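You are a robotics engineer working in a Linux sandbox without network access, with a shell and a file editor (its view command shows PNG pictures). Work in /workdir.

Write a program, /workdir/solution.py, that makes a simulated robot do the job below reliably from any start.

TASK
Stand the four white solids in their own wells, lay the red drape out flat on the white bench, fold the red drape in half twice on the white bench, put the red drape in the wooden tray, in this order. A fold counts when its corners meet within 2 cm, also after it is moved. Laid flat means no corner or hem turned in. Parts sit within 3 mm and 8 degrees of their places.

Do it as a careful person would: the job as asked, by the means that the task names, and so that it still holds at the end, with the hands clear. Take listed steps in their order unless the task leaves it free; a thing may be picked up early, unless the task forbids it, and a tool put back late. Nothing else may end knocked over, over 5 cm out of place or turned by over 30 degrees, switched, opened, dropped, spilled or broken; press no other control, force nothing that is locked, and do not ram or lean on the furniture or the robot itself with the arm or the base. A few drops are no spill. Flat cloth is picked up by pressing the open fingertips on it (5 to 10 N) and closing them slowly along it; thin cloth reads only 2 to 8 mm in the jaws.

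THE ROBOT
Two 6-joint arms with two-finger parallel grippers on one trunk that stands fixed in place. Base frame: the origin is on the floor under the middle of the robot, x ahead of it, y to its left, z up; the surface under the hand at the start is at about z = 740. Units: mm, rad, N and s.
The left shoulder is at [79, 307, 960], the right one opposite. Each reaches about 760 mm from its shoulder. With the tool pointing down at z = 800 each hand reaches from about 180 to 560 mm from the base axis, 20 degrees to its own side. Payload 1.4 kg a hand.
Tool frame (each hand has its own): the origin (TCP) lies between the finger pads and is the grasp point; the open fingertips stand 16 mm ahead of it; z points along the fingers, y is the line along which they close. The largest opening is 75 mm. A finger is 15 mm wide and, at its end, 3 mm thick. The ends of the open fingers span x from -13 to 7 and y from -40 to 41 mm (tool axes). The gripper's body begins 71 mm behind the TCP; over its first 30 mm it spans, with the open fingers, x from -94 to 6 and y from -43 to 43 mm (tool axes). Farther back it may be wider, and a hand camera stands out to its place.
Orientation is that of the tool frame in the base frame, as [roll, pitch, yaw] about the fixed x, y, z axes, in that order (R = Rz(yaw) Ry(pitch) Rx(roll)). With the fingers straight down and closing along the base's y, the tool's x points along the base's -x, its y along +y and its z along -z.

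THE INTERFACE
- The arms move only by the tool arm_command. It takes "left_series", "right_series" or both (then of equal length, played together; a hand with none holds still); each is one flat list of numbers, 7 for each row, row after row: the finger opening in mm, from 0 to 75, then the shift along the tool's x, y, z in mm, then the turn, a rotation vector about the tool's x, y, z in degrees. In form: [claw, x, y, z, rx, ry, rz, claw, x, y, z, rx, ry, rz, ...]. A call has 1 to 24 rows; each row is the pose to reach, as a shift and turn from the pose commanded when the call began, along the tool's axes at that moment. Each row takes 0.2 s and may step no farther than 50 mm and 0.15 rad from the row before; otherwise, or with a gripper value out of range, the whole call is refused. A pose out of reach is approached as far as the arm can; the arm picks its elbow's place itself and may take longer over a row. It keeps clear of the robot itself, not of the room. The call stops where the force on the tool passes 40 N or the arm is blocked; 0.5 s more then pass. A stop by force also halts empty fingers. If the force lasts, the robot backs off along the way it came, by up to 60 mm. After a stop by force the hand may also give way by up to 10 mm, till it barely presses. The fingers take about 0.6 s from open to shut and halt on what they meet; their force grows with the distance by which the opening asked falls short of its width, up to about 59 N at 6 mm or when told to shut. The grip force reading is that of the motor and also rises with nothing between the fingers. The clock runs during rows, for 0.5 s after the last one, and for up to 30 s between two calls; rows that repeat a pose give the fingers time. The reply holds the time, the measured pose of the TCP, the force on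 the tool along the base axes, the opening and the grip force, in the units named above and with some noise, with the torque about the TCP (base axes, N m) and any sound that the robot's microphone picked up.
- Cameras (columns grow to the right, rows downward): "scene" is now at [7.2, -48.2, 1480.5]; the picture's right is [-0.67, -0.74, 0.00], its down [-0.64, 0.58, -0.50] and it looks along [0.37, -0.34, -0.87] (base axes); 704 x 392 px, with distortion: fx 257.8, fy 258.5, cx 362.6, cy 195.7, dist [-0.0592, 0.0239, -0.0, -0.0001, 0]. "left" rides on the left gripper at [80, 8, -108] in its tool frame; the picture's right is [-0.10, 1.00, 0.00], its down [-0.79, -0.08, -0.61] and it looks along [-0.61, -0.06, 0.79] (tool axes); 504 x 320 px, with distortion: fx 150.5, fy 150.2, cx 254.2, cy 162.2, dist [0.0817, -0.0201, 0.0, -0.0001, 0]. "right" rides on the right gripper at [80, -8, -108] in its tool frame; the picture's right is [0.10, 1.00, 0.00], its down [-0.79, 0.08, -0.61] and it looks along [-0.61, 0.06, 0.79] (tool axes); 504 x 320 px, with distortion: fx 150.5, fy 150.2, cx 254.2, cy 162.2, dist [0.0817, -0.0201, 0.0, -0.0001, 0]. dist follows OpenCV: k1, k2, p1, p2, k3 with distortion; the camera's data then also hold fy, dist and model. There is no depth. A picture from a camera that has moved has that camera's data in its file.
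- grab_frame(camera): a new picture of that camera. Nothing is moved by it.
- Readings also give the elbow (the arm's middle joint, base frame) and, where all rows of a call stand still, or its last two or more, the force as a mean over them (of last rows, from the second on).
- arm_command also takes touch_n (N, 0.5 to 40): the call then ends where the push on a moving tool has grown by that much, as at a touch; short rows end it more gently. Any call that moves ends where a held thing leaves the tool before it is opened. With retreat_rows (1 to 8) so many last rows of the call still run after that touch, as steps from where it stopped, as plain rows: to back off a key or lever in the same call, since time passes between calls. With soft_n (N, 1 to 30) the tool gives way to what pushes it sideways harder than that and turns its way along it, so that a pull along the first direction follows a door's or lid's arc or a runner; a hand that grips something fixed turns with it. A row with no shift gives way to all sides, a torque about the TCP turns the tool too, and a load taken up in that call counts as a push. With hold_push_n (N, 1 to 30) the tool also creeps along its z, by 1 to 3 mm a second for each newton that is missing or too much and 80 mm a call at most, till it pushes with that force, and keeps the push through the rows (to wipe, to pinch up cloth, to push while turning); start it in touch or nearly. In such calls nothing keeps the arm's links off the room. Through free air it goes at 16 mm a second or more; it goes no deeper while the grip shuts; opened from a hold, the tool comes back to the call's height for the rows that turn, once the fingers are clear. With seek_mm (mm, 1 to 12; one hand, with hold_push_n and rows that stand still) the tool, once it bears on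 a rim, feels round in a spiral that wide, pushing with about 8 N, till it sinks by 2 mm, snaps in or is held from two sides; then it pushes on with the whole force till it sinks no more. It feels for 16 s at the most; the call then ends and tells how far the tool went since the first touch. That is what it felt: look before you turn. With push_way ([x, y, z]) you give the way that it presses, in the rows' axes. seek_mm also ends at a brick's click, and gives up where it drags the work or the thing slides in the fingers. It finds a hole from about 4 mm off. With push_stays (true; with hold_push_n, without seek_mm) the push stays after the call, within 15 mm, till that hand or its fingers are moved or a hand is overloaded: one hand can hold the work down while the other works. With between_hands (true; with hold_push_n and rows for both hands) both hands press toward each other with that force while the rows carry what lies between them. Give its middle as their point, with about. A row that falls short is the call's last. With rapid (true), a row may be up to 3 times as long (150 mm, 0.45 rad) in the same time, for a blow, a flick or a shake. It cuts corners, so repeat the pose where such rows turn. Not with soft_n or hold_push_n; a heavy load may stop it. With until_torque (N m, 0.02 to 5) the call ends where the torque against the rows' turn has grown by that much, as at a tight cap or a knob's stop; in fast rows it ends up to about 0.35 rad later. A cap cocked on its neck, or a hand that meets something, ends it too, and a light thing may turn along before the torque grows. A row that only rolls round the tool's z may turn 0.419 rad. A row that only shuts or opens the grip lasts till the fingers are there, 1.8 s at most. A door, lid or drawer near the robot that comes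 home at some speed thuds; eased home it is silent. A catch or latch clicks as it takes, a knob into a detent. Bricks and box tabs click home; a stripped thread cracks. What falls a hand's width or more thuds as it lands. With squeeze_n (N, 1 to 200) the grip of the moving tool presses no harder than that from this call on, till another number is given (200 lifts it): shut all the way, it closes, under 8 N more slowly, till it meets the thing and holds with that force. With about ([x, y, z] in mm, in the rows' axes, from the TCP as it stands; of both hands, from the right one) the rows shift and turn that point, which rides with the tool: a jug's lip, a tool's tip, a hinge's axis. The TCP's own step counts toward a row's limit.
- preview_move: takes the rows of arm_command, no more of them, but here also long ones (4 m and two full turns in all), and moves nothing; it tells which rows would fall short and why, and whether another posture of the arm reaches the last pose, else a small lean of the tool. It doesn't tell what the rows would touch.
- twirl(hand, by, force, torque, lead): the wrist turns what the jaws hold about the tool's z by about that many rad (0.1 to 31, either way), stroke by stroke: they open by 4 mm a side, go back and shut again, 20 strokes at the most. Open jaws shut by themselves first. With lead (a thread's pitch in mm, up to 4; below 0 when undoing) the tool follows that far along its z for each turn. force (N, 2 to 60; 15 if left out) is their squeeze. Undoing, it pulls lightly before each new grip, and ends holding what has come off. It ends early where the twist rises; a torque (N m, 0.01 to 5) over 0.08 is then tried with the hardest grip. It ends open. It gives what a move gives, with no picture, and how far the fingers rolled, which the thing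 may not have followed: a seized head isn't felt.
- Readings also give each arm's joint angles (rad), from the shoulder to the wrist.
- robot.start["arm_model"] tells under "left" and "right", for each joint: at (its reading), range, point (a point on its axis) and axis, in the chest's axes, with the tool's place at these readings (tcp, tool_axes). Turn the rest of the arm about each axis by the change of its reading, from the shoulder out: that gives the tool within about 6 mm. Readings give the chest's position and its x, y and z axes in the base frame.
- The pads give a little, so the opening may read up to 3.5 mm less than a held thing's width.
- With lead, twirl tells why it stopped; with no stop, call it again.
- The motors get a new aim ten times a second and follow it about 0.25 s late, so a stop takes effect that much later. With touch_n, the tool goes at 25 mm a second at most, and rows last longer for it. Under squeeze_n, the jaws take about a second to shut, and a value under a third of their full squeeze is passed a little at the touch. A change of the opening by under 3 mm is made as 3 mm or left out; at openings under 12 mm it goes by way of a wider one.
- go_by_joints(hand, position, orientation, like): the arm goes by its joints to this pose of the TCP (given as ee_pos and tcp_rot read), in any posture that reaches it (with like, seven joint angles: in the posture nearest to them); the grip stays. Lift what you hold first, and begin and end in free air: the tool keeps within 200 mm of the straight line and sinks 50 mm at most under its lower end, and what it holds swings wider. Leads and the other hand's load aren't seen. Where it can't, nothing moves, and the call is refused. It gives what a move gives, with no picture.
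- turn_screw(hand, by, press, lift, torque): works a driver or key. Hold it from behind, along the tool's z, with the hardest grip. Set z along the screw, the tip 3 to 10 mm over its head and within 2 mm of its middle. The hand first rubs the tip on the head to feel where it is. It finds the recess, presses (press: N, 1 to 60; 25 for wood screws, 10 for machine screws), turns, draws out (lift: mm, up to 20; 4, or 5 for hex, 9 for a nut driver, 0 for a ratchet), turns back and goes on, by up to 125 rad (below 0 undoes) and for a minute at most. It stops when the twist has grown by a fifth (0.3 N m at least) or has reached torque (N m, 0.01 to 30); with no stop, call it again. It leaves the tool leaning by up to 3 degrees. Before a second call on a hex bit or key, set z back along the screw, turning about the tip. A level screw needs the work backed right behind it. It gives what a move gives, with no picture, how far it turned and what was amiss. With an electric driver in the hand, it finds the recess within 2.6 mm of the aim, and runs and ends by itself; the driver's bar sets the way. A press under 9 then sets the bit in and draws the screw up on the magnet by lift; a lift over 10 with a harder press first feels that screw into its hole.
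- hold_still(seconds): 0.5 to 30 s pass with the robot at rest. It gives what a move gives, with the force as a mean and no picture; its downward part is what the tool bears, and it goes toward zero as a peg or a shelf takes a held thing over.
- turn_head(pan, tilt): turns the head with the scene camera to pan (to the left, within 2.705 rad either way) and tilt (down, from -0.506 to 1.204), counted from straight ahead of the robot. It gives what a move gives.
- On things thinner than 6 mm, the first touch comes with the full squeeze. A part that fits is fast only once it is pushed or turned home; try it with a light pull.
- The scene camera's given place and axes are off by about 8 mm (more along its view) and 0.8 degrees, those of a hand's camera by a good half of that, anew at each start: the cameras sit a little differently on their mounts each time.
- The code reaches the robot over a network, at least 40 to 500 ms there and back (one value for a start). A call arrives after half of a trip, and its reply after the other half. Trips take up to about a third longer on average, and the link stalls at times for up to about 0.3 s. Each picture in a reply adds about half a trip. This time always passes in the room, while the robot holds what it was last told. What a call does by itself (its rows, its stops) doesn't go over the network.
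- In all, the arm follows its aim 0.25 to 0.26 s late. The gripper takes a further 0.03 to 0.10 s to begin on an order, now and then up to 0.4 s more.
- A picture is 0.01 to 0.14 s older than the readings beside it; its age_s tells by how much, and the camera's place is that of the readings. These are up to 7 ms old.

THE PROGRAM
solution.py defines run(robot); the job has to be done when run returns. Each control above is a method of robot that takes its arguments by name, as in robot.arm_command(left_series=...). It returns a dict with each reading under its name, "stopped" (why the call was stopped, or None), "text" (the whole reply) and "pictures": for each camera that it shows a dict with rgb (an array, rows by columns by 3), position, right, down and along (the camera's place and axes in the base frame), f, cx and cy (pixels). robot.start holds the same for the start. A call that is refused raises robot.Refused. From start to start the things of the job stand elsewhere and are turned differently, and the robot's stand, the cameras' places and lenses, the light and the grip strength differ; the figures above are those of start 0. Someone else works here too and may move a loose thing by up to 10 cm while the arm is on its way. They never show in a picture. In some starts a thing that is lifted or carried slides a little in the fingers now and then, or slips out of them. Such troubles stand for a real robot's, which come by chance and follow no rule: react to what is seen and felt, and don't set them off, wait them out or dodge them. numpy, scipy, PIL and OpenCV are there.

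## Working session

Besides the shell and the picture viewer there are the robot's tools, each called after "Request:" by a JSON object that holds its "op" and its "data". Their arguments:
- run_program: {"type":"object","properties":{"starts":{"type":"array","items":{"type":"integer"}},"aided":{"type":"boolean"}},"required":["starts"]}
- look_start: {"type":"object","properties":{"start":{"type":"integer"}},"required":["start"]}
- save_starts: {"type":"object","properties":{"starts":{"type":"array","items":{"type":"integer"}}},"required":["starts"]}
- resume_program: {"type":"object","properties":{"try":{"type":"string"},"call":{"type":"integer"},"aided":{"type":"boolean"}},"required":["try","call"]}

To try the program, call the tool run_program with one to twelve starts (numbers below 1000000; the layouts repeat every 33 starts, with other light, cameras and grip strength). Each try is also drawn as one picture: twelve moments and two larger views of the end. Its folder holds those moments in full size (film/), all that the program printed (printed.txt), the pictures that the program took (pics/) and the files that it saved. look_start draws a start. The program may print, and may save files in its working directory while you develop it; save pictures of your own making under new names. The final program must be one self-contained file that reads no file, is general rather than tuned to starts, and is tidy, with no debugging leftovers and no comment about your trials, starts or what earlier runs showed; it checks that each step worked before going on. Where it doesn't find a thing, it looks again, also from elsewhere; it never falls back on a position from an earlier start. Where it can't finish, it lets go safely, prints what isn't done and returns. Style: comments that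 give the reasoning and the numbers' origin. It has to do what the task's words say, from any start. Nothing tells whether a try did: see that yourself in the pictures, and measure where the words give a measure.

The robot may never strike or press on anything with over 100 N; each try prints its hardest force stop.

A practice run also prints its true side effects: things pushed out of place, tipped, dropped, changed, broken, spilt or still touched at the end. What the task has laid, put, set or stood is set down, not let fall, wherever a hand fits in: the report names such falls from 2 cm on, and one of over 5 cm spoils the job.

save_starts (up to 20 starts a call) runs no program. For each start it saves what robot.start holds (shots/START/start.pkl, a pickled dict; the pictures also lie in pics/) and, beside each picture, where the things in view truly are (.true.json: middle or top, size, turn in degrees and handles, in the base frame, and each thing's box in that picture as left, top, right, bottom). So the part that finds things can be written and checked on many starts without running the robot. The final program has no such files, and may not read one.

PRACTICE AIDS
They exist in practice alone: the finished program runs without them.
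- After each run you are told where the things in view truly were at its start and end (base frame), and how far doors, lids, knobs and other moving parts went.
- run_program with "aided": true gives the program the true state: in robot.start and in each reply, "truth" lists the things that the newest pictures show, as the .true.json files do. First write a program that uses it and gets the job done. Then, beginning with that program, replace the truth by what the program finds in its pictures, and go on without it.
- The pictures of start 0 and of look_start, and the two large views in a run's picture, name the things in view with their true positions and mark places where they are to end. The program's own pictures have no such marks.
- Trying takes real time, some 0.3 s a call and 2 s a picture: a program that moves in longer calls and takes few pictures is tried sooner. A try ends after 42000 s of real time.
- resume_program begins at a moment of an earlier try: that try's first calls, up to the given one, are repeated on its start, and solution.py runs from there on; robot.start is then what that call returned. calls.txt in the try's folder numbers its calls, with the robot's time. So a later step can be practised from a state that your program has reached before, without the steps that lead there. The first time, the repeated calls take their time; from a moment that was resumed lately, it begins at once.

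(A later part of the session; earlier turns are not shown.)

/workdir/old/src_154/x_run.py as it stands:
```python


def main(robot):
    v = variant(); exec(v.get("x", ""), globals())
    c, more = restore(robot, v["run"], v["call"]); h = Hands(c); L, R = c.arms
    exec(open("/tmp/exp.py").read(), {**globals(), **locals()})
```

```bash
cd /workdir && cat src/x_dev.py src/x_drape.py src/x_full.py src/x_job.py src/x_run.py; cat tools/b.sh tools/r.sh tools/l.sh; cat /tmp/exp.py; cat /tmp/variants
```

```text
import os, pickle, time, traceback
np.set_printoptions(precision=1, suppress=True, linewidth=170)
T0, LIMIT = time.time(), 3300
_log = open("log.txt", "w")
_texts = open("texts.txt", "w")
def print(*a):
    _log.write(" ".join(map(str, a)).replace(".0,", ",").replace(".0]", "]") + "\n"); _log.flush()
TRUTH, SPY = {}, []
START = int(os.getcwd().split("start")[-1].split("_")[0]) if "start" in os.getcwd() else -1
def show(view, things, tag, points=(), scale=2):
    im = cv2.resize(np.clip(view.colour[..., ::-1] * 215, 0, 255).astype(np.uint8), None, fx=scale, fy=scale, interpolation=cv2.INTER_CUBIC)
    sets = [t.place(t.edges(view.p)[0]) for t in things if t] + [np.reshape(p, (-1, 3)) for p in points]
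    for P, col in zip(sets, itertools.cycle([(0, 255, 0), (255, 0, 0), (0, 255, 255), (255, 0, 255), (255, 255, 0)])):
        for u in view.project(P):
            if abs(u).max() < 5000: cv2.circle(im, tuple(int(round(16 * ((x + .5) * scale - .5))) for x in u), 16 if len(P) > 8 else 40, col, -1, cv2.LINE_AA, 4)
    name = "dbg_%03d_%s" % (SPY[0].calls, tag); cv2.imwrite(name + ".jpg", im)
    v = copy.copy(view); v.evidence = {}; v.colour = v.colour.astype(np.float16); v.grey = None
    pickle.dump(dict(view={k: x for k, x in v.__dict__.items() if k != "camera"}, things=[(t.name, t.p, t.R) for t in things if t], points=points, truth=dict(TRUTH)), open(name + ".pkl", "wb"))
def miss(solid):
    t = next((t for n, t in TRUTH.items() if n.endswith(solid.name) and "centre" in t), None)
    return t and "vs truth %s tilt %.0f/%d" % (solid.p - t["centre"], np.degrees(np.arccos(min(1, solid.R[2, 2]))), t["tilt"])
class Spy:
    """Counts calls and keeps the truth."""
    def __init__(self, robot):
        self._r = robot; self.start = robot.start; self.Refused = robot.Refused; self.calls = 0; self.truth = TRUTH; SPY.append(self); self._see(robot.start)
    def _see(self, r):
        self.truth.update({t["name"]: t for t in r.get("truth") or []})
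    def __getattr__(self, name):
        f = getattr(self._r, name)
        def call(**kw):
            if time.time() - T0 > LIMIT: raise TimeoutError("dev limit")
            self.calls += 1; r = f(**kw); self._see(r)
            _texts.write("%d %s %r\n" % (self.calls, name, {k: v for k, v in r.items() if k in ("text", "stopped")})); _texts.flush()
            return r
        return call
def run(robot):
    try: main(Spy(robot))
    except Exception: print(traceback.format_exc())
    print("real %.0f cpu %.0f" % (time.time() - T0, time.process_time()))
def drape(tag=""):
    d = TRUTH.get("red drape")
    if d: print("DRAPE", tag, d["own_corners"], "open", d["lies_open"], "top", d["top_z"], "call", SPY[0].calls, "real %.0f" % (time.time() - T0))
def keep(cell, **more):
    g = cell.first_glance, cell.robot, cell.reply; cell.first_glance = cell.robot = cell.reply = None
    def plain(o):
        if isinstance(o, (Arm, Camera, Prism)): return {k: v for k, v in o.__dict__.items() if k != "arm"}
    pickle.dump(dict(arms=[plain(a) for a in cell.arms], cams=[plain(c) for c in cell.cameras.values()], things={k: plain(getattr(cell, k)) for k in ("holder", "tray", "board", "bench")},
                     solids={k: (s.p, s.R) for k, s in cell.solids.items()}, seated=cell.seated, homes={k: (s.p, s.R) for k, s in cell.homes.items()}, more=more), open("keep_%03d.pkl" % SPY[0].calls, "wb"))
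    cell.first_glance, cell.robot, cell.reply = g
def restore(robot, run, call):
    d = pickle.load(open("/workdir/runs/%s/keep_%03d.pkl" % (run, call), "rb")); robot.calls = call
    robot.start = dict(pickle.load(open("/workdir/shots/0/start.pkl", "rb")), **{k: v for k, v in robot.start.items() if k != "pictures"})
    c = Cell(robot)
    for o, s in zip(c.arms + list(c.cameras.values()), d["arms"] + d["cams"]): o.__dict__.update(s)
    for k, s in d["things"].items(): o = copy.copy(HOLDER); o.__dict__.update(s); setattr(c, k, o)
    shapes = {s.name: s for s in SOLIDS + [HOLDER, TRAY]}
    c.solids = {k: shapes[k].at(*v) for k, v in d["solids"].items()}; c.homes = {k: shapes[k].at(*v) for k, v in d["homes"].items()}; c.seated = d["seated"]
    return c, d["more"]
def own(): return np.array(TRUTH["red drape"]["own_corners"], float) * [1, 1, 0] + BENCH_Z * UP
def variant():
    v = open("/tmp/variants").read().split("\n"); open("/tmp/variants", "w").write("\n".join(v[1:])); print("VARIANT", v[0]); return eval("dict(%s)" % v[0])
def tips(cell): print("     tips", *[fingertips(a.pose) for a in cell.arms if a.claw == 0], [a.width for a in cell.arms if a.claw == 0])
def is_corner(p): return "red drape" in TRUTH and "".join(str(i) for i, d in enumerate(norm(own() - p)) if d < 25)
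def gaps(n, R):
    """Where the corners lie from the lowest one, in axes R (x toward the free hems)."""
    if "red drape" not in TRUTH: return
    o = np.array(TRUTH["red drape"]["own_corners"], float) @ R
    if n == 1:
        o = o[np.argsort(-o[:, 1])]; pairs = [p[np.argsort(p[:, 2])] for p in (o[:2], o[2:])]
        print("GAPS1", *[(p[1] - p[0]).round() for p in pairs], "worst %.0f" % max(norm(p[1] - p[0]) for p in pairs))
    else:
        o = o[np.argsort(o[:, 2])]; print("GAPS%d" % n, *(o[1:] - o[0]).round(), "worst %.0f xy %.0f" % (cdist(o, o).max(), cdist(o[:, :2], o[:, :2]).max()))
def inframe(cell, f):
    if "red drape" in TRUTH: print("   FRAME corners", *((np.array(TRUTH["red drape"]["own_corners"]) - f.p) @ f.R).round(), "tips", *[((fingertips(a.pose) - f.p) @ f.R).round() for a in cell.arms if a.claw == 0])
def layers(spine):
    if "red drape" in TRUTH:
        o = np.array(TRUTH["red drape"]["own_corners"], float) @ rz(heading(-spine))
        print("GAPS3", *(o - o.mean(0)).round(), "worst %.0f" % cdist(o, o).max())
FRAME = []
def trace(cell, tag, frame=None, look=None):
    """Corners in their own order, in a frame."""
    if frame is not None: FRAME[:] = [frame]
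    if "red drape" not in TRUTH: return
    f = FRAME[0]
    if look is not False: show(cell.look(*([look] if look else [])), [], tag)
    o = (np.array(TRUTH["red drape"]["own_corners"], float) - f.p) @ f.R
    s = lambda v: ",".join("%d" % round(x) for x in v)
    print("T", tag, "x", s(o[:, 0]), "y", s(o[:, 1]), "z", s(o[:, 2]), "top %d" % (TRUTH["red drape"]["top_z"] - 740), *["tip %s w%.1f" % (s((fingertips(a.pose) - f.p) @ f.R), a.width) for a in cell.arms if a.pose[0][2] < 800 or a.claw == 0],
          "WORST %d" % cdist(o, o).max() if cdist(o, o).max() < 100 else "")
def sides(tag):
    if "red drape" not in TRUTH: return
    d = TRUTH["red drape"]; o = np.array(d["own_corners"], float); s = norm(o - np.roll(o, -1, 0))
    v = np.append(s, norm(o[:2] - o[2:])).round() if "flat" in tag else np.sort(s)[:2].round() if tag == "fold1" else round(cdist(o, o).max())
    print("RESULT", tag, v, "z", o[:, 2] - 740, "top", d["top_z"] - 740, "open", d["lies_open"], "call", SPY[0].calls, "real %.0f" % (time.time() - T0))
def unseated(cell):
    """Practice without the first step: the solids on the board are obstacles."""
    if not cell.seated:
        for s in SOLIDS:
            t = next((t for n, t in TRUTH.items() if n.endswith(s.name) and "centre" in t), None)
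            if t: cell.solids[s.name] = s.at(np.array(t["centre"], float))
def close_up(hands, quad):
    try: close_up1(hands, quad)
    except Exception as e: print("close_up", repr(e))
def close_up1(hands, quad):
    """Pictures of the packet's far right corner."""
    cell = hands.cell; spot = quad.corners[3] - 25 * (quad.out[2] + quad.out[3])
    grips = hands.grips(cell.right, dabs(spot, quad.out[3]))
    if grips:
        g = max(grips, key=lambda g: g.R[:, 0] @ unit(quad.corners[3] - quad.p) + g.merit)
        cell.travel(g.arm, *g.pose(LIFT), claw=75.0, rest=0); cell.move(g.arm, *g.pose(22), step=20, rest=3)
        show(cell.look(g.arm), [], "close", [quad.corners]); cell.move(g.arm, *g.pose(LIFT), rest=0)
def again(job):
    if START % 2 == 0 and time.time() - T0 < LIMIT - 900: raise Failed("forced")


def main(robot):
    globals().update(LIMIT=4500)
    exec(dict(l.split(" ", 1) for l in open("/tmp/bystart").read().strip().split("\n")).get(str(START), ""), globals())
    job = Job(robot); job.seating.run = job.seating.finish = lambda: unseated(job.cell)
    try: job.run()
    finally: print("DONE", job.done, "calls", robot.calls)
def again(job): pass


def main(robot):
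    globals().update(LIMIT=9000)
    job = Job(robot)
    try: job.run()
    finally: print("DONE", job.done, "calls", robot.calls)


def main(robot):
    globals().update(T0=time.time()); v = variant(); exec(v.get("x", ""), globals())
    c, more = restore(robot, v["run"], v["call"]); unseated(c)
    job = Job.__new__(Job); job.cell = c; job.hands = Hands(c); job.spreading = Spreading(job.hands); job.spreading.site = SHEET.at(*more["site"])
    job.spreading.by_hem = more.get("by_hem", 0)
    if "site" in v: job.spreading.site.p[:2] = v["site"]
    f = Folding(job.hands, job.spreading.site); spine = more.get("yaw", 0)
    if "e" in v["do"]: h = job.hands; L, R = c.arms; globals().update(locals()); exec(open("/tmp/exp.py").read(), globals())
    try:
        if "s" in v["do"]: job.spreading.run()
    except Failed as e: print("GO ON", e)
    if "1" in v["do"]: job.persist(f.first)
    if "2" in v["do"]: spine = job.persist(f.second)
    if "f" in v["do"]: spine = f.finish(more["yaw"])
    if "l" in v["do"]:
        for a, (b, t) in zip(c.arms, more["hands"]): job.hands.bearing[a], job.hands.tilt[a], job.hands.held[a] = b, t, None
        f.lay(STRIP.at(*more["goal"]), more["span"], HALF - 22)
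    if "t" in v["do"]: job.persist(Stowing(job.hands, spine).run)
    if "b" in v["do"]: job.put_back(c.tray); trace(c, "back", c.tray, False)


def again(job): pass
def main(robot):
    globals().update(T0=time.time()); v = variant(); exec(v.get("x", ""), globals())
    c, more = restore(robot, v["run"], v["call"]); unseated(c); h = Hands(c); L, R = c.arms
    if "at" in v:
        robot.calls = v["at"]
        for a in c.arms: a.update(robot.start); a.claw = 0.0 if a.width < 12 else 75.0
        for a in c.arms: c.resync(a); a.forget_aim()
    globals().update(locals()); exec(open("/tmp/exp.py").read(), globals())
#!/bin/bash
# b.sh [extra files]: concatenates src/NN_*.py and the extras into solution.py
cd /workdir; python3 - "$@" <<'P'
import sys,glob
fs=sorted(glob.glob('src/[0-9]*.py'))+['src/'+a for a in sys.argv[1:]]
s='\n\n\n'.join(open(f).read().strip('\n') for f in fs)+'\n'
if len(sys.argv)==1: s=''.join(l for l in s.splitlines(True) if not l.rstrip().endswith('# dev'))
compile(s,'solution.py','exec');open('solution.py','w').write(s);print(len(s.splitlines()),'lines')
P
date
#!/bin/bash
# r.sh N... : outcome lines of runs
cd /workdir; for n in "$@"; do for d in runs/${n}_*; do echo "== $d lays $(grep -c '   stretch' $d/log.txt) strokes $(grep -c '   ironed' $d/log.txt) looks $(grep -c '^DRAPE spread' $d/log.txt)"; grep -E "^RESULT|^real|Error|again|anew|Giving|Letting|^  !|^DONE|does not|Putting" $d/log.txt | sed 's/RESULT //; s/\. / /g; s/\.\]/]/g; s/  */ /g; s/; the commanded.*//' | cut -c1-140; done; done; date
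#!/bin/bash
# l.sh N [pattern]: compact log lines of a run
cd /workdir; for d in runs/${1}_*; do echo "== $d"; grep -E "${2:-^T |RESULT|quad|flaw|stroked|misses|stretch|Error|anew|again|^  !|^real}" $d/log.txt | sed 's/\. / /g; s/\.\]/]/g; s/  */ /g; s/array//g; s/\[ /[/g; s/ \]/]/g; s/RESULT/R/' | cut -c1-175; done; date
goal = PACKET.at([*v["goal"][:2], BENCH_Z], rz(np.radians(v["goal"][2])))
for a, lean in zip(c.arms, v["leans"]):
    B = min((tool_turn(goal.yaw + f, np.radians(lean)) for f in (np.pi / 2, -np.pi / 2)), key=lambda B: norm(turn_vector(a.pose[1] @ B.T)))
    h.bearing[a], h.tilt[a], h.held[a] = B, np.zeros(3), None
span = h.span + v.get("apart", 6)
pre, X = v.get("pre", 0), v.get("X", 190)
h.carry(h.abreast(goal, span, (190, 215), (X, 215), (X, 203)), {L: tilted(-goal.R[:, 0], pre), R: rz(np.radians(v.get("twist", 0))) @ tilted(-goal.R[:, 0], pre)}, step=14, rest=5)
trace(c, "hang", goal)
way = v["way"]
for k, part in enumerate(way):
    h.carry(h.abreast(goal, span, *part), tilted(-goal.R[:, 0], (45 - pre) * (k == len(way) - 1)), step=v.get("step", 16), rest=2 * (k == len(way) - 1))
    trace(c, "part", goal, False)
```

```bash
cd /workdir && cat runs/161_*/log.txt | head -20; ls runs | tail -8; echo "99 pass" > /tmp/bystart
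```

```text
VARIANT run="153_start13",call=185,at=218,goal=(380,40,0),leans=(10,-20),x="LIMIT=400",apart=-14,way=[[(175,186),(95,152)],[(-2,42),(-22,20)],[(-105,20)]]
T hang x 193,202,155,180 y -98,-104,-99,-98 z 10,13,17,14 top 212 tip 188,76,196 w2.0 tip 189,-75,196 w3.4 WORST 47
T part x 154,161,133,144 y -106,-109,-109,-102 z 1,1,1,1 top 165 tip 91,76,151 w2.0 tip 90,-77,151 w3.4 WORST 28
T part x 151,155,130,141 y -105,-107,-109,-102 z 1,2,1,1 top 35 tip -26,76,19 w2.0 tip -25,-76,16 w3.4 WORST 25
   lack 0.00 [ -8.  30.   7. -10.  23.  17.]
T part x 73,72,55,66 y -101,-104,-107,-100 z 2,3,1,1 top 40 tip -106,73,21 w2.0 tip -104,-71,20 w3.4 WORST 19
real 128 cpu 1
154_start0
155_start13
156_start13
157_start13
158_start13
159_start13
160_start13
161_start13
```

```bash
cd /workdir && cat > /tmp/variants <<'E'
run="153_start13",call=185,at=218,goal=(380,40,0),leans=(10,-20),x="LIMIT=400",apart=-10,pre=45,X=240,way=[[(230,182),(180,168),(120,156)],[(-20,36),(-35,20)],[(-105,20)]]
E
tools/b.sh x_dev.py x_run.py
```

```text
3288 lines
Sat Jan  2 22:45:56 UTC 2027
```

Request:
{"op": "resume_program", "data": {"try": "153_start13", "call": 218, "aided": true}}

```text
start 13: the program ran to its end; ended at 458 s after 7 calls; force stops 0; side effects: drape tray was pushed out of place; drape is still touched; picture: runs/162_start13/film.png
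truly, at the start (base frame, mm): wooden holder middle [520.0, 469.0, 752.0], turned -16.0 degrees; white cube middle [220.0, 420.0, 770.0], turned -90.0 degrees; white cylinder middle [300.0, 421.0, 783.0], turned -90.0 degrees; white six-sided prism middle [321.0, 556.0, 776.0], turned -94.0 degrees; white ball middle [219.0, 504.0, 774.0], turned -90.0 degrees; red drape middle [450.0, 168.0, 758.0], its own corners [[489.0, 214.0, 741.0], [359.0, 281.0, 741.0], [456.0, 122.0, 743.0], [552.0, 99.0, 741.0]], 24% lying open; drape tray top [337.0, -213.0, 745.0], turned -81.0 degrees; parts board middle [259.0, 462.0, 747.0], turned -90.0 degrees; wooden tray middle [337.0, -213.0, 754.0], turned -81.0 degrees
truly, at the end (base frame, mm): wooden holder middle [520.0, 469.0, 752.0], turned -16.0 degrees; white cube middle [220.0, 420.0, 770.0], turned -90.0 degrees; white cylinder middle [300.0, 421.0, 783.0], turned -90.0 degrees; red drape middle [357.0, 30.0, 745.0], its own corners [[454.0, -61.0, 743.0], [452.0, -65.0, 744.0], [441.0, -68.0, 741.0], [447.0, -61.0, 742.0]], 24% lying open; white bench top [496.0, 140.0, 740.0], turned 90.0 degrees; drape tray top [343.0, -264.0, 745.0], turned -80.0 degrees; wooden tray middle [343.0, -264.0, 754.0], turned -80.0 degrees; parts board middle [259.0, 462.0, 747.0], turned -90.0 degrees
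```

```bash
cd /workdir && cat runs/162_*/log.txt | head -20
```

```text
VARIANT run="153_start13",call=185,at=218,goal=(380,40,0),leans=(10,-20),x="LIMIT=400",apart=-10,pre=45,X=240,way=[[(230,182),(180,168),(120,156)],[(-20,36),(-35,20)],[(-105,20)]]
T hang x 248,254,209,231 y -101,-109,-105,-103 z 12,20,17,16 top 205 tip 237,76,195 w2.0 tip 237,-76,197 w3.1 WORST 45
T part x 195,198,178,184 y -105,-112,-111,-104 z 1,1,1,1 top 160 tip 116,76,148 w2.0 tip 116,-77,150 w3.1 WORST 20
T part x 150,149,134,141 y -89,-94,-98,-91 z 3,4,1,2 top 37 tip -39,81,17 w2.0 tip -32,-70,23 w3.1 WORST 18
   lack 0.01 [ -8.  29.   7. -10.  23.  17.]
T part x 74,72,61,67 y -101,-105,-108,-101 z 3,4,1,2 top 42 tip -104,73,23 w2.0 tip -104,-74,21 w3.1 WORST 14
real 140 cpu 1
```

```bash
cd /workdir && cat src/65_room.py src/70_see_drape.py
```

```text
# ---------------------------------------------------------------- making room

DRAPE = 395.0  # the side of the square drape
HALF = DRAPE / 2
SHEET = Prism("drape", 4, DRAPE, 0.1)
LAY_REACH = 740.0    # from a shoulder to a corner over which the hand can still hold the drape up
NEAREST_X = 214.0    # nearer than this, the robot's beam keeps an upright hand from the hem
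ROOM = 30.0          # wanted round the flat drape, which lands within 20 mm of its aim
FINGER_ROOM = 45.0   # wanted beside an edge that is to be pinched


def pinched(margin, ample):
    """A cost that is zero for an ample margin, 1 for none and infinite for less."""
    return np.inf if margin < 0 else max(0.0, 1 - margin / ample) ** 2


def site_cost(cell, site):
    """How bad a place is for the flat drape; its x axis is the way in which the drape is drawn out."""
    corners = site.place(site.corners[:4])
    reaches = norm((corners - np.repeat([cell.left.shoulder, cell.right.shoulder], 2, 0))[:, :2])
    cost = 2 * pinched(LAY_REACH - reaches.max(), 110) + pinched(corners[:, 0].min() - NEAREST_X, 25)
    if cost == np.inf:
        return cost
    beside_holder = room_round(site, [cell.holder]) - ROOM / 2
    # The tray is easy to shift; the filled holder is left alone if at all possible. Over 240 mm to
    # a side, the other hand hardly gets at the near hem, unless that is turned toward it.
    return (cost + pinched(cell.edge_gap(corners).min() - 8, ROOM) + pinched(cell.wall_gap(corners, 0) - 40, ROOM)
            + pinched(room_round(site, [cell.board]) - 8, ROOM) + 1.5 * site.yaw ** 2
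            + (max(0.0, abs(site.p[1] + 150 * site.yaw) - 240) / 70) ** 2
            + min(pinched(beside_holder, 40), 1.5 + abs(beside_holder) / 25)
            + max(0.0, FINGER_ROOM - room_round(site, [cell.tray])) / 300)


def can_slide(cell, thing, goal):
    """Whether the holder or the tray gets straight to a pose without meeting anything, and stands firm there."""
    others, corners, turn = cell.neighbours(thing), goal.place(goal.corners), wrap(goal.yaw - thing.yaw)
    least = min(8.0, room_round(thing, others) - 1)
    return cell.edge_gap(corners).min() > -thing.across / 9 and cell.wall_gap(corners, 0) > 20 and all(
        room_round(thing.at(thing.p + t * (goal.p - thing.p), rz(t * turn) @ thing.R), others) > least
        for t in (1, 0.75, 0.5, 0.25))


def free_places(cell, thing, within):
    """The poses on the bench to which the holder or the tray can slide, the nearest first."""
    steps = np.arange(-15, 16) * within / 15
    turns = (0.0, wrap(cell.bench.yaw - thing.yaw, np.pi / 2))[:1 + (thing is cell.tray)]
    for x, y, turn in sorted(itertools.product(steps, steps, turns), key=lambda m: np.hypot(*m[:2]) + 150 * abs(m[2])):
        goal = thing.at(thing.p + [x, y, 0], rz(turn) @ thing.R)
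        if can_slide(cell, thing, goal):
            yield goal


def nearest_place(cell, thing, within, suits):
    """The nearest free place that suits and to which a hand can bring the thing, or None."""
    if suits(thing):
        return thing
    tried = []
    for goal in free_places(cell, thing, within):
        if all(norm(goal.p - p) > within / 8 for p in tried) and suits(goal):
            if cell.shift_plan(thing, goal)[0] > 0:
                return goal
            tried.append(goal.p)
            if len(tried) == 6:
                break
    return None


def plan_site(cell):
    """Where to lay the drape out, and where the holder and the tray must stand for that."""
    sites = [SHEET.at([x, y, BENCH_Z], rz(np.radians(yaw)))
             for x, y, yaw in itertools.product(range(390, 521, 10), range(-450, 451, 10), range(-30, 31, 5))]
    tried = []
    for cost, site in sorted(((site_cost(cell, site), site) for site in sites), key=first):
        if cost == np.inf:
            break
        if all(norm(site.p - p) > 15 for p in tried):
            tried.append(site.p)
            goals = {thing: nearest_place(cell, thing, within, lambda goal: room_round(goal, [site]) > least(goal))
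                     for thing, within, least in ((cell.holder, 180, lambda goal: ROOM / (1 + (goal is cell.holder))),
                                                  (cell.tray, 260, lambda goal: FINGER_ROOM))}
            if all(goals.values()):
                print("site", site.p[:2], round(np.degrees(site.yaw)), "%.2f" % cost, len(tried), [(goal.p - thing.p)[:2] for thing, goal in goals.items()])  # dev
                return site, goals
    raise Failed("there is no room to lay the drape out")


def clear_site(cell, site):
    """The site if it is still free, else a new one, with the holder and the tray shifted off it."""
    if site and room_round(site, [cell.holder, cell.tray]) > 5:
        return site
    site, goals = plan_site(cell)
    for thing, goal in goals.items():
        cell.shift(thing, goal)
    return site
# ---------------------------------------------------------- seeing the drape

CLOTH_Z = BENCH_Z + 1.5
OUTLINE_STEP = 2.0
ZOOM = 3  # outlines are traced in a picture enlarged so many times


def cloth_mask(view):
    """The drape in the enlarged picture, cut where its colour is half blended with the ground's."""
    # This mix of the colours is near zero for white, grey, wood and blue alike.
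    redness = view.colour @ np.float32([1, -2, 1])
    core = cv2.morphologyEx(np.uint8(view.red & (redness > 0.05)), cv2.MORPH_OPEN, disc(1))
    share = redness / np.maximum(cv2.dilate(cv2.blur(redness, (3, 3)), disc(2)), 0.05)
    share = np.maximum(share * cv2.dilate(core, disc(2)), cv2.erode(core, disc(1)))
    return np.uint8(cv2.resize(share, None, fx=ZOOM, fy=ZOOM, interpolation=cv2.INTER_LINEAR) > 0.5)


def fit_line(points):
    """A point on the best line, its direction from the first point on, and the scatter about it."""
    middle = points.mean(0)
    _, spread, axes = np.linalg.svd(points - middle, full_matrices=False)
    return middle, axes[0] * np.sign(axes[0] @ (points[-1] - points[0])), spread[1] / len(points) ** 0.5


def crossing(one, other):
    """Where two fitted lines meet."""
    return one[0] + one[1] * np.linalg.lstsq(np.array([one[1], -other[1]]).T, other[0] - one[0], rcond=None)[0][0]


class Tip:
    """A place where an outline juts out, with the two edges that lead away from it."""

    def __init__(self, outline, index):
        self.index = index
        runs = [outline.run(index, way * DRAPE) for way in (1, -1)]
        # The picture's blur rounds off the first few millimetres.
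        lines = [fit_line(run[3:22]) for run in runs]
        _, self.hems, scatters = zip(*lines)
        self.angle = np.arccos(np.clip(np.dot(*self.hems), -1, 1))
        self.bluntness = norm(crossing(*lines) - runs[0][0])
        self.p = crossing(*lines) if self.bluntness < 7 else runs[0][0]
        self.scatter = max(scatters)
        self.lengths = [self.smooth_length(run) for run in runs]
        inside = self.p + np.mgrid[8:41:4, 8:41:4].reshape(2, -1).T @ np.array(self.hems)
        self.roughness = np.log(sample(outline.view.grey, outline.view.project(inside)) + 0.02).std()
        doubts = [(self.angle - np.pi / 2) / 0.2, self.bluntness / 10, self.scatter / 1.0, self.roughness / 0.1,
                  60 / sum(self.lengths)]
        self.cornerness = 1 / (1 + np.square(doubts).sum() ** 2)

    @staticmethod
    def smooth_length(run):
        """How far an edge goes on without a kink."""
        ways = unit(run[10:] - run[3:-7])
        kinks = np.append((ways[7:] * ways[:-7]).sum(1) < np.cos(0.4), True)
        return (kinks.argmax() + 12) * OUTLINE_STEP


class Outline:
    """The drape's outline in a view, as points on the bench, anticlockwise."""

    def __init__(self, view):
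        self.view = view
        contours = cv2.findContours(cloth_mask(view), cv2.RETR_EXTERNAL, cv2.CHAIN_APPROX_NONE)[0]
        contour = max(contours, key=cv2.contourArea, default=())
        if len(contour) < 60 * ZOOM:
            raise Failed("the drape is not to be seen")
        points = view.on_plane((contour[:, 0] + 0.5) / ZOOM - 0.5, CLOTH_Z)
        points = np.clip(np.mean([np.roll(points, k, 0) for k in range(-2, 3)], 0), -1200, 1200)
        area = cv2.contourArea(np.float32(points[:, :2]), oriented=True)
        points, self.area = points[::1 if area > 0 else -1], abs(area)
        way = np.cumsum(norm(points - np.roll(points, 1, 0)))
        stops = np.arange(0, way[-1], OUTLINE_STEP)
        self.points = np.array([np.interp(stops, way, k, period=way[-1]) for k in points.T]).T

    def run(self, index, length):
        """The points from index on for so many mm, clockwise if that is below zero."""
        steps = np.sign(length) * np.arange(abs(length) / OUTLINE_STEP)
        return self.points[(index + steps.astype(int)) % len(self.points)]

    def tips(self):
        ahead, behind = (unit(np.roll(self.points, k, 0) - self.points) for k in (-9, 9))
        turn = np.arctan2(np.cross(ahead, behind)[:, 2], -(ahead * behind).sum(1))
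        sharpest = turn >= np.max([np.roll(turn, k) for k in range(-9, 10)], 0)
        seen = sample(cv2.erode(self.view.open, disc(2)), self.view.project(self.points)) > 0
        return [Tip(self, i) for i in np.flatnonzero(sharpest & seen & (turn > 0.45))]

    def end(self, way):
        """The tip that lies farthest that way."""
        return Tip(self, (self.points @ way).argmax())

    def lack(self, place):
        """How far a place lies outside the outline."""
        return -cv2.pointPolygonTest(np.float32(self.points[:, :2]), tuple(place[:2]), True)

    def agreement(self, view, place):
        """How well another view agrees on the cloth round a place: its overlap over the union."""
        spots = at_height(place, CLOTH_Z) + np.mgrid[-90:91:6, -90:91:6, 0:1].reshape(3, -1).T
        (was_red, was_bare), (is_red, is_bare) = (sample(np.dstack([v.red & v.open, v.bench]), v.project(spots)).T
                                                  for v in (self.view, view))
        overlap = (was_red & is_red).sum() + 1
        return overlap / (overlap + (was_red & is_bare | was_bare & is_red).sum())

    def edge(self, place, out, along):
        """How far beyond a place the edge lies that faces out, over the 50 mm that follow along it; or None."""
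        normals = np.cross(unit(np.roll(self.points, -4, 0) - np.roll(self.points, 4, 0)), UP)
        bare = sample(self.view.open, self.view.project(self.points + 3 * normals)) > 0
        beyond, aside = (self.points - place) @ out, (self.points - place) @ along
        beyond = beyond[bare & (normals @ out > 0.85) & (abs(beyond) < 30) & (abs(aside - 25) < 25)]
        return np.median(beyond) if len(beyond) > 5 else None


class Quad:
    """Four corners fitted to an outline, anticlockwise from the far left one as seen along yaw."""

    def __init__(self, outline, yaw):
        self.outline = outline
        box = cv2.boxPoints(cv2.minAreaRect(np.float32(outline.points[:, :2])))
        ways = sorted(box - box.mean(0), key=lambda way: (heading(way) - yaw) % (2 * np.pi))
        # Each corner is the point that lies farthest out between the box's two sides there.
        ends = [(outline.points[:, :2] @ (unit(way - ways[i - 1]) + unit(way - ways[i - 3]))).argmax()
                for i, way in enumerate(ways)]
        runs = [outline.run(a, max(30, (b - a) % len(outline.points)) * OUTLINE_STEP)
                for a, b in zip(ends, np.roll(ends, -1))]
        # The sides' ends are left out, so that a corner that is turned in is found where it belongs.
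        self.corners = np.array([crossing(*(fit_line(run[len(run) // 9:len(run) * 2 // 5])
                                            for run in (runs[i - 1][::-1], runs[i]))) for i in range(4)])
        sides = np.roll(self.corners, -1, 0) - self.corners
        self.p, self.lengths, self.out = self.corners.mean(0), norm(sides), np.cross(unit(sides), UP)
        self.middles = self.corners + sides / 2
        self.blunt = np.array([outline.lack(corner) for corner in self.corners])
        self.waves = np.array([abs((run[len(run) // 9:-len(run) // 9] - corner) @ out).max()
                               for run, corner, out in zip(runs, self.corners, self.out)])
        print("   quad", self.p[:2], "len", self.lengths, "blunt", self.blunt, "waves", self.waves, "area %.3f" % (outline.area / DRAPE ** 2))  # dev
```

```bash
cd /workdir && cat src/50_cell.py
```

```text
# ------------------------------------------------------------------- survey

LEANS = sorted(np.radians(np.arange(-55, 56, 5)), key=abs)
EASY = 0.25  # the least ease at which a grip is tried


def find_bench(views, middle, yaws):
    """The bench's top, searched for round a guess of its middle."""
    cells = np.mgrid[-90:91:5, -210:211:5, 0:1].reshape(3, -1).T
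    best = -np.inf, None
    for yaw in yaws:
        bench, shifts = BENCH.at(at_height(middle, BENCH.p[2]), rz(yaw)), cells @ rz(yaw).T
        scores = solid_score(bench, views, shifts=shifts, blur=1.2)
        if scores.max() > best[0]:
            best = scores.max(), bench.at(bench.p + shifts[scores.argmax()])
    return fit_solid(best[1], views, spread=(15, 15, 0, 0, 0, 0.05), reaches=(2, 2))


def find_furnishing(view):
    """The holder, the tray and the board in a scene view; None for what it doesn't show."""
    wood, bare = (from_above(view, m, HOLDER.p[2]) for m in (view.wood, view.white & (view.grey > 0.45)))
    holder, holder_seen = find_square(HOLDER, wood - bare, bare - 2 * wood)
    wood[holder.gap(MAP + holder.p * UP) < 30] = 0
    tray, tray_seen = find_square(TRAY, wood - bare / 2, -wood)
    blue = from_above(view, view.blue, BOARD.p[2])
    board, board_seen = find_square(BOARD, blue, -blue)
    # The robot may hide most of the tray, and the solids half of the board.
    return (holder if holder_seen > 0.5 else None, tray if tray_seen > 0.04 else None,
            board if board_seen > 0.15 else None)


def find_heap(view):
    """A box round the drape, as an obstacle; None if the view doesn't show it."""
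    red = np.uint8(from_above(view, view.red, BENCH_Z + 15) > 0.5)
    count, labels, stats, _ = cv2.connectedComponentsWithStats(cv2.morphologyEx(red, cv2.MORPH_OPEN, disc(3)))
    if count < 2:
        return None
    cells = MAP[labels == 1 + stats[1:, cv2.CC_STAT_AREA].argmax()]
    middle, (across, length), angle = cv2.minAreaRect(cells[:, :2].copy())
    # Its skirts are low, so the box is a little smaller than its outline.
    box = Prism("drape", 4, 0.85 * across, 65.0, top=65.0, length=0.85 * length)
    return box.at(at_height(middle, box.rest_z), rz(np.radians(angle)))


def room_round(thing, others):
    """The least gap, seen from above, between a thing and the others; below zero where they overlap."""
    def beyond(a, b):
        return (((b.place(b.corners) - a.p) @ a.R @ a.faces.T).min(0) - a.depths).max()

    return min(max(beyond(thing, other), beyond(other, thing)) for other in others)


def spread_out(arm, poses, count):
    """So many of the poses, as unlike in their joint angles as can be, in a short order."""
    joints = np.array([arm.joints(*pose) for pose in poses]).reshape(-1, 6)
    weighted = joints * [1.5, 1, 1, 1, 1, 0.7]
    chosen = [0][:len(poses)]
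    while len(chosen) < min(count, len(poses)):
        chosen.append(norm(weighted[:, None] - weighted[chosen]).min(1).argmax())
    return [poses[i] for i in sorted(chosen, key=lambda i: joints[i, 5], reverse=arm.aim[5] > 0)]


class Handle:
    """A grip on the holder or the tray: the fingertips' place and the hand's yaw in the thing's axes."""

    def __init__(self, point, yaw, width):
        self.point, self.yaw, self.width, self.opening = point, yaw, width, width + 24

    def pose(self, thing, lean):
        R = tool_turn(thing.yaw + self.yaw, lean)
        return thing.place(self.point) - TIP * R[2, 2] * UP, R


class Cell(Rig):
    """The robot with its cameras, and what it knows of the bench."""

    def __init__(self, robot):
        super().__init__(robot)
        self.cameras = {arm: Camera(arm.hand, robot.start, arm) for arm in self.arms}
        self.cameras[None] = Camera("scene", robot.start)
        self.holder = self.tray = self.board = self.bench = self.heap = None
        self.solids, self.seated, self.vacated = {}, set(), []
        self.homes = {}  # where the things stood that have been shifted out of the way
        self.first_glance = None
        self.chance = np.random.default_rng(0)

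    def look(self, arm=None):
        """A view from an arm's hand, or from the head."""
        camera = self.cameras[arm]
        return View(camera, self.robot.grab_frame(camera=camera.name)["pictures"][camera.name])

    def wall_gap(self, centres, radii):
        """Clearance of balls from the bench's back edge, where the wall is."""
        return (self.bench.across / 2 - (centres - self.bench.p) @ self.bench.R[:, 0] - radii).min()

    def edge_gap(self, points):
        """How far points lie inside the bench's outline."""
        return (self.bench.depths - (points - self.bench.p) @ self.bench.R @ self.bench.faces.T).min(-1)

    def nearest_arm(self, p):
        return min(self.arms, key=lambda arm: norm(p - arm.shoulder))

    def obstacles(self, but=None):
        things = [self.holder, self.tray, self.board, self.heap, *self.solids.values()]
        return [thing for thing in things if thing and (not but or thing.name != but.name)]

    def ease(self, arm, p, R, balls, obstacles):
        """The least margin of a pose and of the way up from it: 0 for none, near 1 for ample."""
        if R[2, 2] > -0.4 or norm(p - arm.shoulder) > 780:
            return -9.0
        margin = arm.leeway(p, R) / 0.2
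        if margin > 0:
            centres, radii = p + balls[:, :3] @ R.T, balls[:, 3]
            # The farther back on the hand, the less exactly its place is known.
            ample = 6 + 0.08 * norm(balls[:, :3])
            margin = min(1.0, margin, arm.leeway(p + LIFT * UP, R) / 0.2, self.wall_gap(centres, radii) / 40,
                         ((centres[:, 2] - BENCH_Z - radii) / ample).min())
            for thing in obstacles:
                gap = ((thing.gap(centres) - radii) / ample).min()
                margin = min(margin, 0.8 + gap / 5 if thing is self.heap else gap)  # the drape may be brushed
        # Of equals, take an upright hand with its wrist little rolled.
        return margin - 0.3 * (1 + R[2, 2]) - 0.02 * abs(arm.joints(p, R)[5])

    def viewpoints(self, arm, target, nearest, count):
        """Poses in free air that show target above the fingertips, from as near as the arm gets."""
        azimuth, poses = heading(target - arm.shoulder), []
        for distance in np.linspace(nearest, 480, 1500):
            lean, slant, roll, aside, more = self.chance.uniform(
                [-0.15, -0.45, -1.5, -0.2, 0], [0.75, 0.45, 1.5, 0.2, 70])
            R = rz(azimuth) @ ry(-lean) @ rx(slant) @ tool_turn(roll)
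            p = target - R @ ((distance + more) * unit([-0.29, aside, 1]) + self.cameras[arm].mount[0])
            centres, radii = p + OPEN_HAND[:, :3] @ R.T, OPEN_HAND[:, 3]
            if ((centres[:, 2] - radii).min() > CLEAR_Z and self.wall_gap(centres, radii) > 90
                    and arm.leeway(p, R) > 0.1):
                poses.append((p, R))
                if len(poses) == 5 * count:
                    break
        return spread_out(arm, poses, count)

    def inspect(self, arm, target, nearest, count):
        """Views of target from several sides."""
        views = []
        self.park([other for other in self.arms if other is not arm])
        for pose in self.viewpoints(arm, target, nearest, count):
            try:
                self.travel(arm, *pose, claw=OPEN, rest=3)
            except Stopped as trouble:
                print(f"Looking from where the {arm.hand} arm stopped: {trouble}")
            views.append(self.look(arm))
        return views

    def overview(self):
        """Scene views, with the head turned if need be, till holder, tray and board are found."""
        pan, tilt = self.robot.start["head pan, tilt"]
        views, things = [], [None] * 3
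        for turn in (0.0, 0.45, -0.45):
            if turn:
                self.note(self.robot.turn_head(pan=pan + turn, tilt=tilt))
            views.append(self.look())
            things = [old or new for old, new in zip(things, find_furnishing(views[-1]))]
            if all(things):
                self.holder, self.tray, self.board = things
                return views
        raise Failed("the holder, the tray and the parts board are not all to be seen")

    def survey(self):
        """Find the furnishing and calibrate the cameras and arms on it."""
        self.park(self.arms)
        views = self.overview()
        self.holder = with_wells_turned_right(self.holder, views)
        # The board and the tray stand toward the bench's two ends, along its front.
        back = heading(self.board.p - self.tray.p) - np.pi / 2
        self.bench = find_bench(views, (self.board.p + self.tray.p) / 2 + 190 * level(back),
                                back + np.radians(np.arange(-22, 22)))
        for arm in self.arms:
            arm.wall = self.bench.R[:, 0], self.bench.R[:, 0] @ self.bench.p + self.bench.across / 2
        for arm in (self.right, self.left):
            targets = sorted([(self.holder.p, 230), (self.tray.p, 340)],
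                             key=lambda target: norm(target[0] - arm.shoulder))
            for target, count in zip(targets, (5, 4)):
                views += self.inspect(arm, *target, count)
        calibrate(views, [self.holder, self.tray])
        self.bench = find_bench(views, self.bench.p, self.bench.yaw + np.radians([-1, 0, 1]))
        self.first_glance = self.glance()

    def refind(self, thing, view, hiding=()):
        """Take the holder's or the tray's pose from a view, if that shows it."""
        seated = [self.solids[name] for name in self.seated]
        found = refind_wood(thing, view, seated + list(hiding))
        if found:
            self.note_moved(thing, found)
        return bool(found)

    def note_moved(self, thing, to):
        for name in self.seated if thing is self.holder else ():
            self.solids[name] = self.solids[name].within(thing.p, thing.R).carried_by(to.p, to.R)
        thing.p, thing.R = to.p, to.R

    def glance(self):
        """A view from the head with the arms out of the way; notes what has been moved."""
        self.park(self.arms)
        view = self.look()
        for arm in self.arms:
            view.mask_arm(arm)
        self.heap = find_heap(view)
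        for thing in (self.holder, self.tray):
            found = refind_wood(thing, view, [self.solids[name] for name in self.seated])
            if found and norm(found.p - thing.p) > 12:
                self.note_moved(thing, found)
        return view

    def neighbours(self, thing):
        """What stays where it is when the holder or the tray is shifted."""
        return [other for other in self.obstacles(but=thing) if thing.gap(at_height(other.p, thing.p[2])) > 0]

    def handles(self, thing):
        """Where the holder or the tray can be gripped, in its own axes: fingertip place, yaw, width."""
        sides = np.arange(4) * np.pi / 2
        if thing is self.tray:
            walls = [(rz(side) @ [along, 137, -2], side, 5.0) for side in sides for along in range(-105, 106, 35)]
        else:
            # The wall between an empty well and the outside, or a seated solid that can't turn in its well.
            walls = [(centre + rz(side) @ [0, 29, -10], side, 16.0)
                     for name, (centre, _) in WELLS.items() if name not in self.seated
                     for side in sides if centre @ rz(side)[:, 1] > 0]
            walls += [(WELLS[shape.name][0] + 10 * UP, yaw, shape.across)
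                      for shape in (CUBE, HEXAGON) if shape.name in self.seated
                      for yaw in np.arange(shape.sides // 2) * 2 * np.pi / shape.sides]
        return [Handle(point, yaw + flip, width) for point, yaw, width in walls for flip in (0, np.pi)]

    def shift_plan(self, thing, goal):
        """The ease, arm, handle and lean of the easiest way to slide the holder or the tray to goal."""
        best, fixed = (-np.inf,), self.neighbours(thing)
        for arm, handle in itertools.product(self.arms, self.handles(thing)):
            balls = hand_balls(handle.opening)
            balls = balls[balls[:, 2] < 0]  # the fingertips go into the thing
            near = [other for other in self.obstacles() if other is thing or other.gap(thing.place(handle.point)) > 0]
            lever = norm(np.cross(thing.R @ handle.point, unit(goal.p - thing.p)))
            for lean in LEANS:
                ease = np.inf
                for body, obstacles in ((thing, near), (goal, fixed), (goal.at((thing.p + goal.p) / 2), fixed)):
                    if ease > best[0]:
                        ease = min(ease, self.ease(arm, *handle.pose(body, lean), balls, obstacles) - lever / 600)
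                best = max(best, (ease, arm, handle, lean), key=first)
        return best

    def shift(self, thing, goal):
        """Slide the holder or the tray along the bench to goal."""
        self.homes.setdefault(thing.name, thing.at(thing.p))
        # Far out, the soft arm cannot make small corrections, so less is asked with each try.
        for within in (12, 16, 24, 32, 38):
            if norm(thing.p - goal.p) < within and abs(wrap(thing.yaw - goal.yaw)) < 0.15:
                return
            ease, arm, handle, lean = self.shift_plan(thing, goal)
            print("shift", thing.name, (goal.p - thing.p)[:2], round(np.degrees(wrap(goal.yaw - thing.yaw))), "%.2f" % ease, arm.hand, handle.point, handle.width, round(np.degrees(lean)), "call", SPY[0].calls)  # dev
            if ease < -0.1:
                break
            try:
                self.slide(thing, goal, arm, handle, lean)
            except Stopped as trouble:
                print(f"Shifting the {thing.name} was stopped: {trouble}")
                self.let_go([arm], handle.opening)
                self.glance()
        raise Failed(f"the {thing.name} could not be shifted")

    def slide(self, thing, goal, arm, handle, lean):
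        """One try at shifting; it ends early if the thing is not where it was."""
        self.park([other for other in self.arms if other is not arm])
        self.travel(arm, *handle.pose(thing.raised(LIFT), lean), claw=handle.opening, rest=3)
        before = thing.p
        if not self.refind(thing, self.look(arm)) or norm(thing.p - before) > 20:
            self.refind(thing, self.glance())
            if norm(thing.p - before) > 12:
                return
            self.travel(arm, *handle.pose(thing.raised(LIFT), lean), rest=0)
        self.move(arm, *handle.pose(thing.raised(28), lean), step=15)
        self.settle([arm])
        self.move(arm, *handle.pose(thing, lean), step=6, rest=1)
        self.stay([arm], 4, claw=0.0)
        print("   width", arm.width)  # dev
        if abs(arm.width - handle.width) < 3 + 0.3 * handle.width:
            held = thing.within(*arm.pose)
            self.move(arm, *handle.pose(goal.raised(1), lean), step=8)
            self.settle([arm], within=6)
            if arm.width > handle.width / 4:
                self.note_moved(thing, goal.at(at_height(held.carried_by(*arm.pose).p, thing.p[2])))
        self.let_go([arm], handle.opening - 8)
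        if not self.refind(thing, self.look(arm)):
            self.refind(thing, self.glance())
```

```bash
cd /workdir && tools/r.sh 153 | cut -c1-120; grep -n "BENCH = " src/*
```

```text
== runs/153_start0 lays 11 strokes 0 looks 11
spread 555 z [4 1 5 1] top 7.0 open 0.98 call 127 real 1094
flat [380 385 392 391 540 555] z [4 1 5 1] top 7.0 open 0.98 call 127 real 1094
fold1 [9 9] z [1 3 5 1] top 12.0 open 0.5 call 164 real 1407
fold2 49 z [9 9 1 1] top 31.0 open 0.26 call 215 real 1926
Laying the drape out again: the corners of the fold do not meet.
spread 535 z [ 2 1 1 16] top 18.0 open 0.91 call 348 real 3701
DONE 1 calls 417
 self.lay_anew(quad)
 File "solution.py", line 2584, in lay_anew
 if time.time() - T0 > LIMIT: raise TimeoutError("dev limit")
TimeoutError: dev limit
real 4523 cpu 60
== runs/153_start12 lays 12 strokes 0 looks 10
spread 550 z [1 1 1 1] top 11.0 open 0.97 call 122 real 879
flat [386 388 394 390 544 558] z [1 1 1 1] top 7.0 open 0.98 call 133 real 937
fold1 [5 7] z [1 3 2 1] top 15.0 open 0.51 call 171 real 1225
fold2 172 z [1 1 1 5] top 41.0 open 0.31 call 223 real 1723
Laying the drape out again: the corners of the fold do not meet.
spread 544 z [3 1 1 1] top 21.0 open 0.97 call 278 real 2281
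flat [392 392 377 355 544 526] z [3 1 1 1] top 21.0 open 0.97 call 278 real 2281
fold1 [2 4] z [1 1 1 1] top 13.0 open 0.51 call 315 real 2542
fold2 188 z [3 0 1 2] top 31.0 open 0.31 call 369 real 3124
Laying the drape out again: the corners of the fold do not meet.
DONE 1 calls 478
 self.lay_anew(quad)
 File "solution.py", line 2586, in lay_anew
 if time.time() - T0 > LIMIT: raise TimeoutError("dev limit")
TimeoutError: dev limit
real 4502 cpu 39
== runs/153_start13 lays 4 strokes 0 looks 3
spread 547 z [6 1 5 3] top 11.0 open 0.98 call 122 real 871
flat [382 396 390 389 550 551] z [6 1 2 3] top 11.0 open 0.98 call 133 real 921
fold1 [4 5] z [1 2 3 1] top 13.0 open 0.5 call 172 real 1224
fold2 28 z [2 3 1 1] top 23.0 open 0.26 call 225 real 1845
Looking again: the fingers got no cloth.
fold2 13 z [ 9 10 6 7] top 21.0 open 0.27 call 299 real 2394
end 13 z [ 9 10 6 7] top 21.0 open 0.27 call 299 real 2394
DONE 4 calls 315
real 2484 cpu 30
== runs/153_start15 lays 5 strokes 0 looks 4
spread 545 z [1 1 2 1] top 16.0 open 0.95 call 124 real 872
spread 553 z [1 1 2 1] top 7.0 open 0.98 call 154 real 1357
flat [389 392 391 392 550 555] z [1 1 1 1] top 7.0 open 0.98 call 175 real 1471
fold1 [4 8] z [1 1 2 1] top 12.0 open 0.5 call 216 real 1820
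fold2 11 z [2 2 1 1] top 18.0 open 0.26 call 272 real 2420
fold2 6 z [7 8 6 6] top 21.0 open 0.26 call 324 real 2807
end 6 z [7 8 6 6] top 21.0 open 0.26 call 324 real 2807
DONE 4 calls 338
real 2901 cpu 35
== runs/153_start17 lays 11 strokes 0 looks 11
spread 537 z [9 1 1 1] top 15.0 open 0.93 call 142 real 1348
spread 545 z [9 1 1 1] top 15.0 open 0.94 call 173 real 1794
spread 541 z [9 1 1 1] top 14.0 open 0.94 call 204 real 2202
spread 504 z [ 7 1 21 1] top 21.0 open 0.88 call 258 real 3004
spread 503 z [ 5 1 20 1] top 20.0 open 0.9 call 288 real 3447
spread 512 z [ 3 2 20 1] top 20.0 open 0.9 call 319 real 3900
DONE 1 calls 368
 self.lay_anew(quad)
 File "solution.py", line 2584, in lay_anew
 if time.time() - T0 > LIMIT: raise TimeoutError("dev limit")
TimeoutError: dev limit
real 4514 cpu 34
== runs/153_start20 lays 8 strokes 0 looks 11
spread 549 z [1 1 1 3] top 8.0 open 0.97 call 150 real 948
flat [379 395 396 385 548 552] z [1 1 1 2] top 9.0 open 0.98 call 161 real 999
fold1 [3 6] z [4 6 2 1] top 13.0 open 0.5 call 202 real 1297
fold2 13 z [ 8 10 1 1] top 14.0 open 0.26 call 253 real 1759
Looking again: the fingers got no cloth.
fold2 16 z [13 15 6 7] top 19.0 open 0.27 call 323 real 2341
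end 16 z [13 15 6 7] top 19.0 open 0.27 call 323 real 2341
Laying the drape out again: forced.
 ! stopped in row 4 (right hand): the arm was blocked
 ! stopped in row 3 (right hand): the arm was blocked
DONE 1 calls 501
 self.lay_anew(quad)
 File "solution.py", line 2581, in lay_anew
 if time.time() - T0 > LIMIT: raise TimeoutError("dev limit")
TimeoutError: dev limit
real 4506 cpu 49
== runs/153_start21 lays 11 strokes 0 looks 10
spread 520 z [3 1 1 1] top 13.0 open 0.89 call 146 real 1187
spread 515 z [2 1 1 1] top 15.0 open 0.94 call 250 real 2414
spread 543 z [ 4 17 15 2] top 17.0 open 0.97 call 303 real 3052
flat [376 390 387 390 550 541] z [ 5 18 9 2] top 18.0 open 0.97 call 314 real 3113
fold1 [ 8 19] z [ 3 19 9 1] top 19.0 open 0.5 call 355 real 3440
fold2 32 z [ 3 23 1 2] top 23.0 open 0.26 call 412 real 4026
fold2 20 z [10 24 6 7] top 24.0 open 0.26 call 462 real 4408
end 20 z [10 24 6 7] top 24.0 open 0.26 call 462 real 4408
DONE 4 calls 477
real 4492 cpu 47
== runs/153_start22 lays 14 strokes 0 looks 14
spread 539 z [ 1 11 1 8] top 20.0 open 0.92 call 232 real 1961
spread 510 z [1 1 1 1] top 15.0 open 0.89 call 317 real 3025
spread 539 z [ 4 13 1 10] top 13.0 open 0.96 call 369 real 3660
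DONE 1 calls 437
 self.lay_anew(quad)
 File "solution.py", line 2584, in lay_anew
 if time.time() - T0 > LIMIT: raise TimeoutError("dev limit")
TimeoutError: dev limit
real 4513 cpu 49
== runs/153_start24 lays 15 strokes 0 looks 16
DONE 1 calls 481
 self.lay_anew(quad)
 File "solution.py", line 2586, in lay_anew
 if time.time() - T0 > LIMIT: raise TimeoutError("dev limit")
TimeoutError: dev limit
real 4523 cpu 56
== runs/153_start25 lays 14 strokes 0 looks 14
spread 548 z [11 1 2 1] top 11.0 open 0.97 call 115 real 860
flat [382 387 392 389 548 548] z [4 1 2 1] top 9.0 open 0.97 call 125 real 928
fold1 [2 3] z [1 2 2 1] top 10.0 open 0.5 call 162 real 1173
Laying the drape out again: the middle of the drape is out of reach.
spread 494 z [7 1 1 2] top 24.0 open 0.87 call 314 real 2894
spread 463 z [2 1 1 4] top 28.0 open 0.87 call 393 real 3752
spread 551 z [ 5 19 5 20] top 20.0 open 0.98 call 448 real 4338
DONE 1 calls 466
 self.lay_anew(quad)
 File "solution.py", line 2586, in lay_anew
 if time.time() - T0 > LIMIT: raise TimeoutError("dev limit")
TimeoutError: dev limit
real 4524 cpu 42
== runs/153_start4 lays 8 strokes 0 looks 13
spread 544 z [2 9 3 6] top 12.0 open 0.97 call 147 real 1099
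spread 544 z [1 8 3 7] top 11.0 open 0.97 call 178 real 1485
flat [380 392 383 391 545 549] z [1 8 2 7] top 8.0 open 0.98 call 189 real 1546
Laying the drape out again: the drape has slipped from the fingers.
DONE 1 calls 432
 self.lay_anew(quad)
 File "solution.py", line 2584, in lay_anew
 if time.time() - T0 > LIMIT: raise TimeoutError("dev limit")
TimeoutError: dev limit
real 4509 cpu 39
== runs/153_start8 lays 13 strokes 0 looks 14
spread 506 z [1 2 8 1] top 22.0 open 0.89 call 113 real 802
spread 554 z [ 1 22 10 2] top 22.0 open 0.98 call 145 real 1249
spread 516 z [1 1 1 1] top 15.0 open 0.89 call 238 real 2394
spread 537 z [ 3 16 9 1] top 16.0 open 0.95 call 325 real 3382
spread 556 z [2 1 1 1] top 15.0 open 0.98 call 379 real 4047
DONE 1 calls 435
 self.lay_anew(quad)
 File "solution.py", line 2581, in lay_anew
 if time.time() - T0 > LIMIT: raise TimeoutError("dev limit")
TimeoutError: dev limit
real 4509 cpu 39
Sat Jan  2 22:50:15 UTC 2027
src/35_body.py:135:BENCH = Prism("bench", 4, 680.0, 0.1, detail=160, length=1180.0)  # its x points to the wall
```

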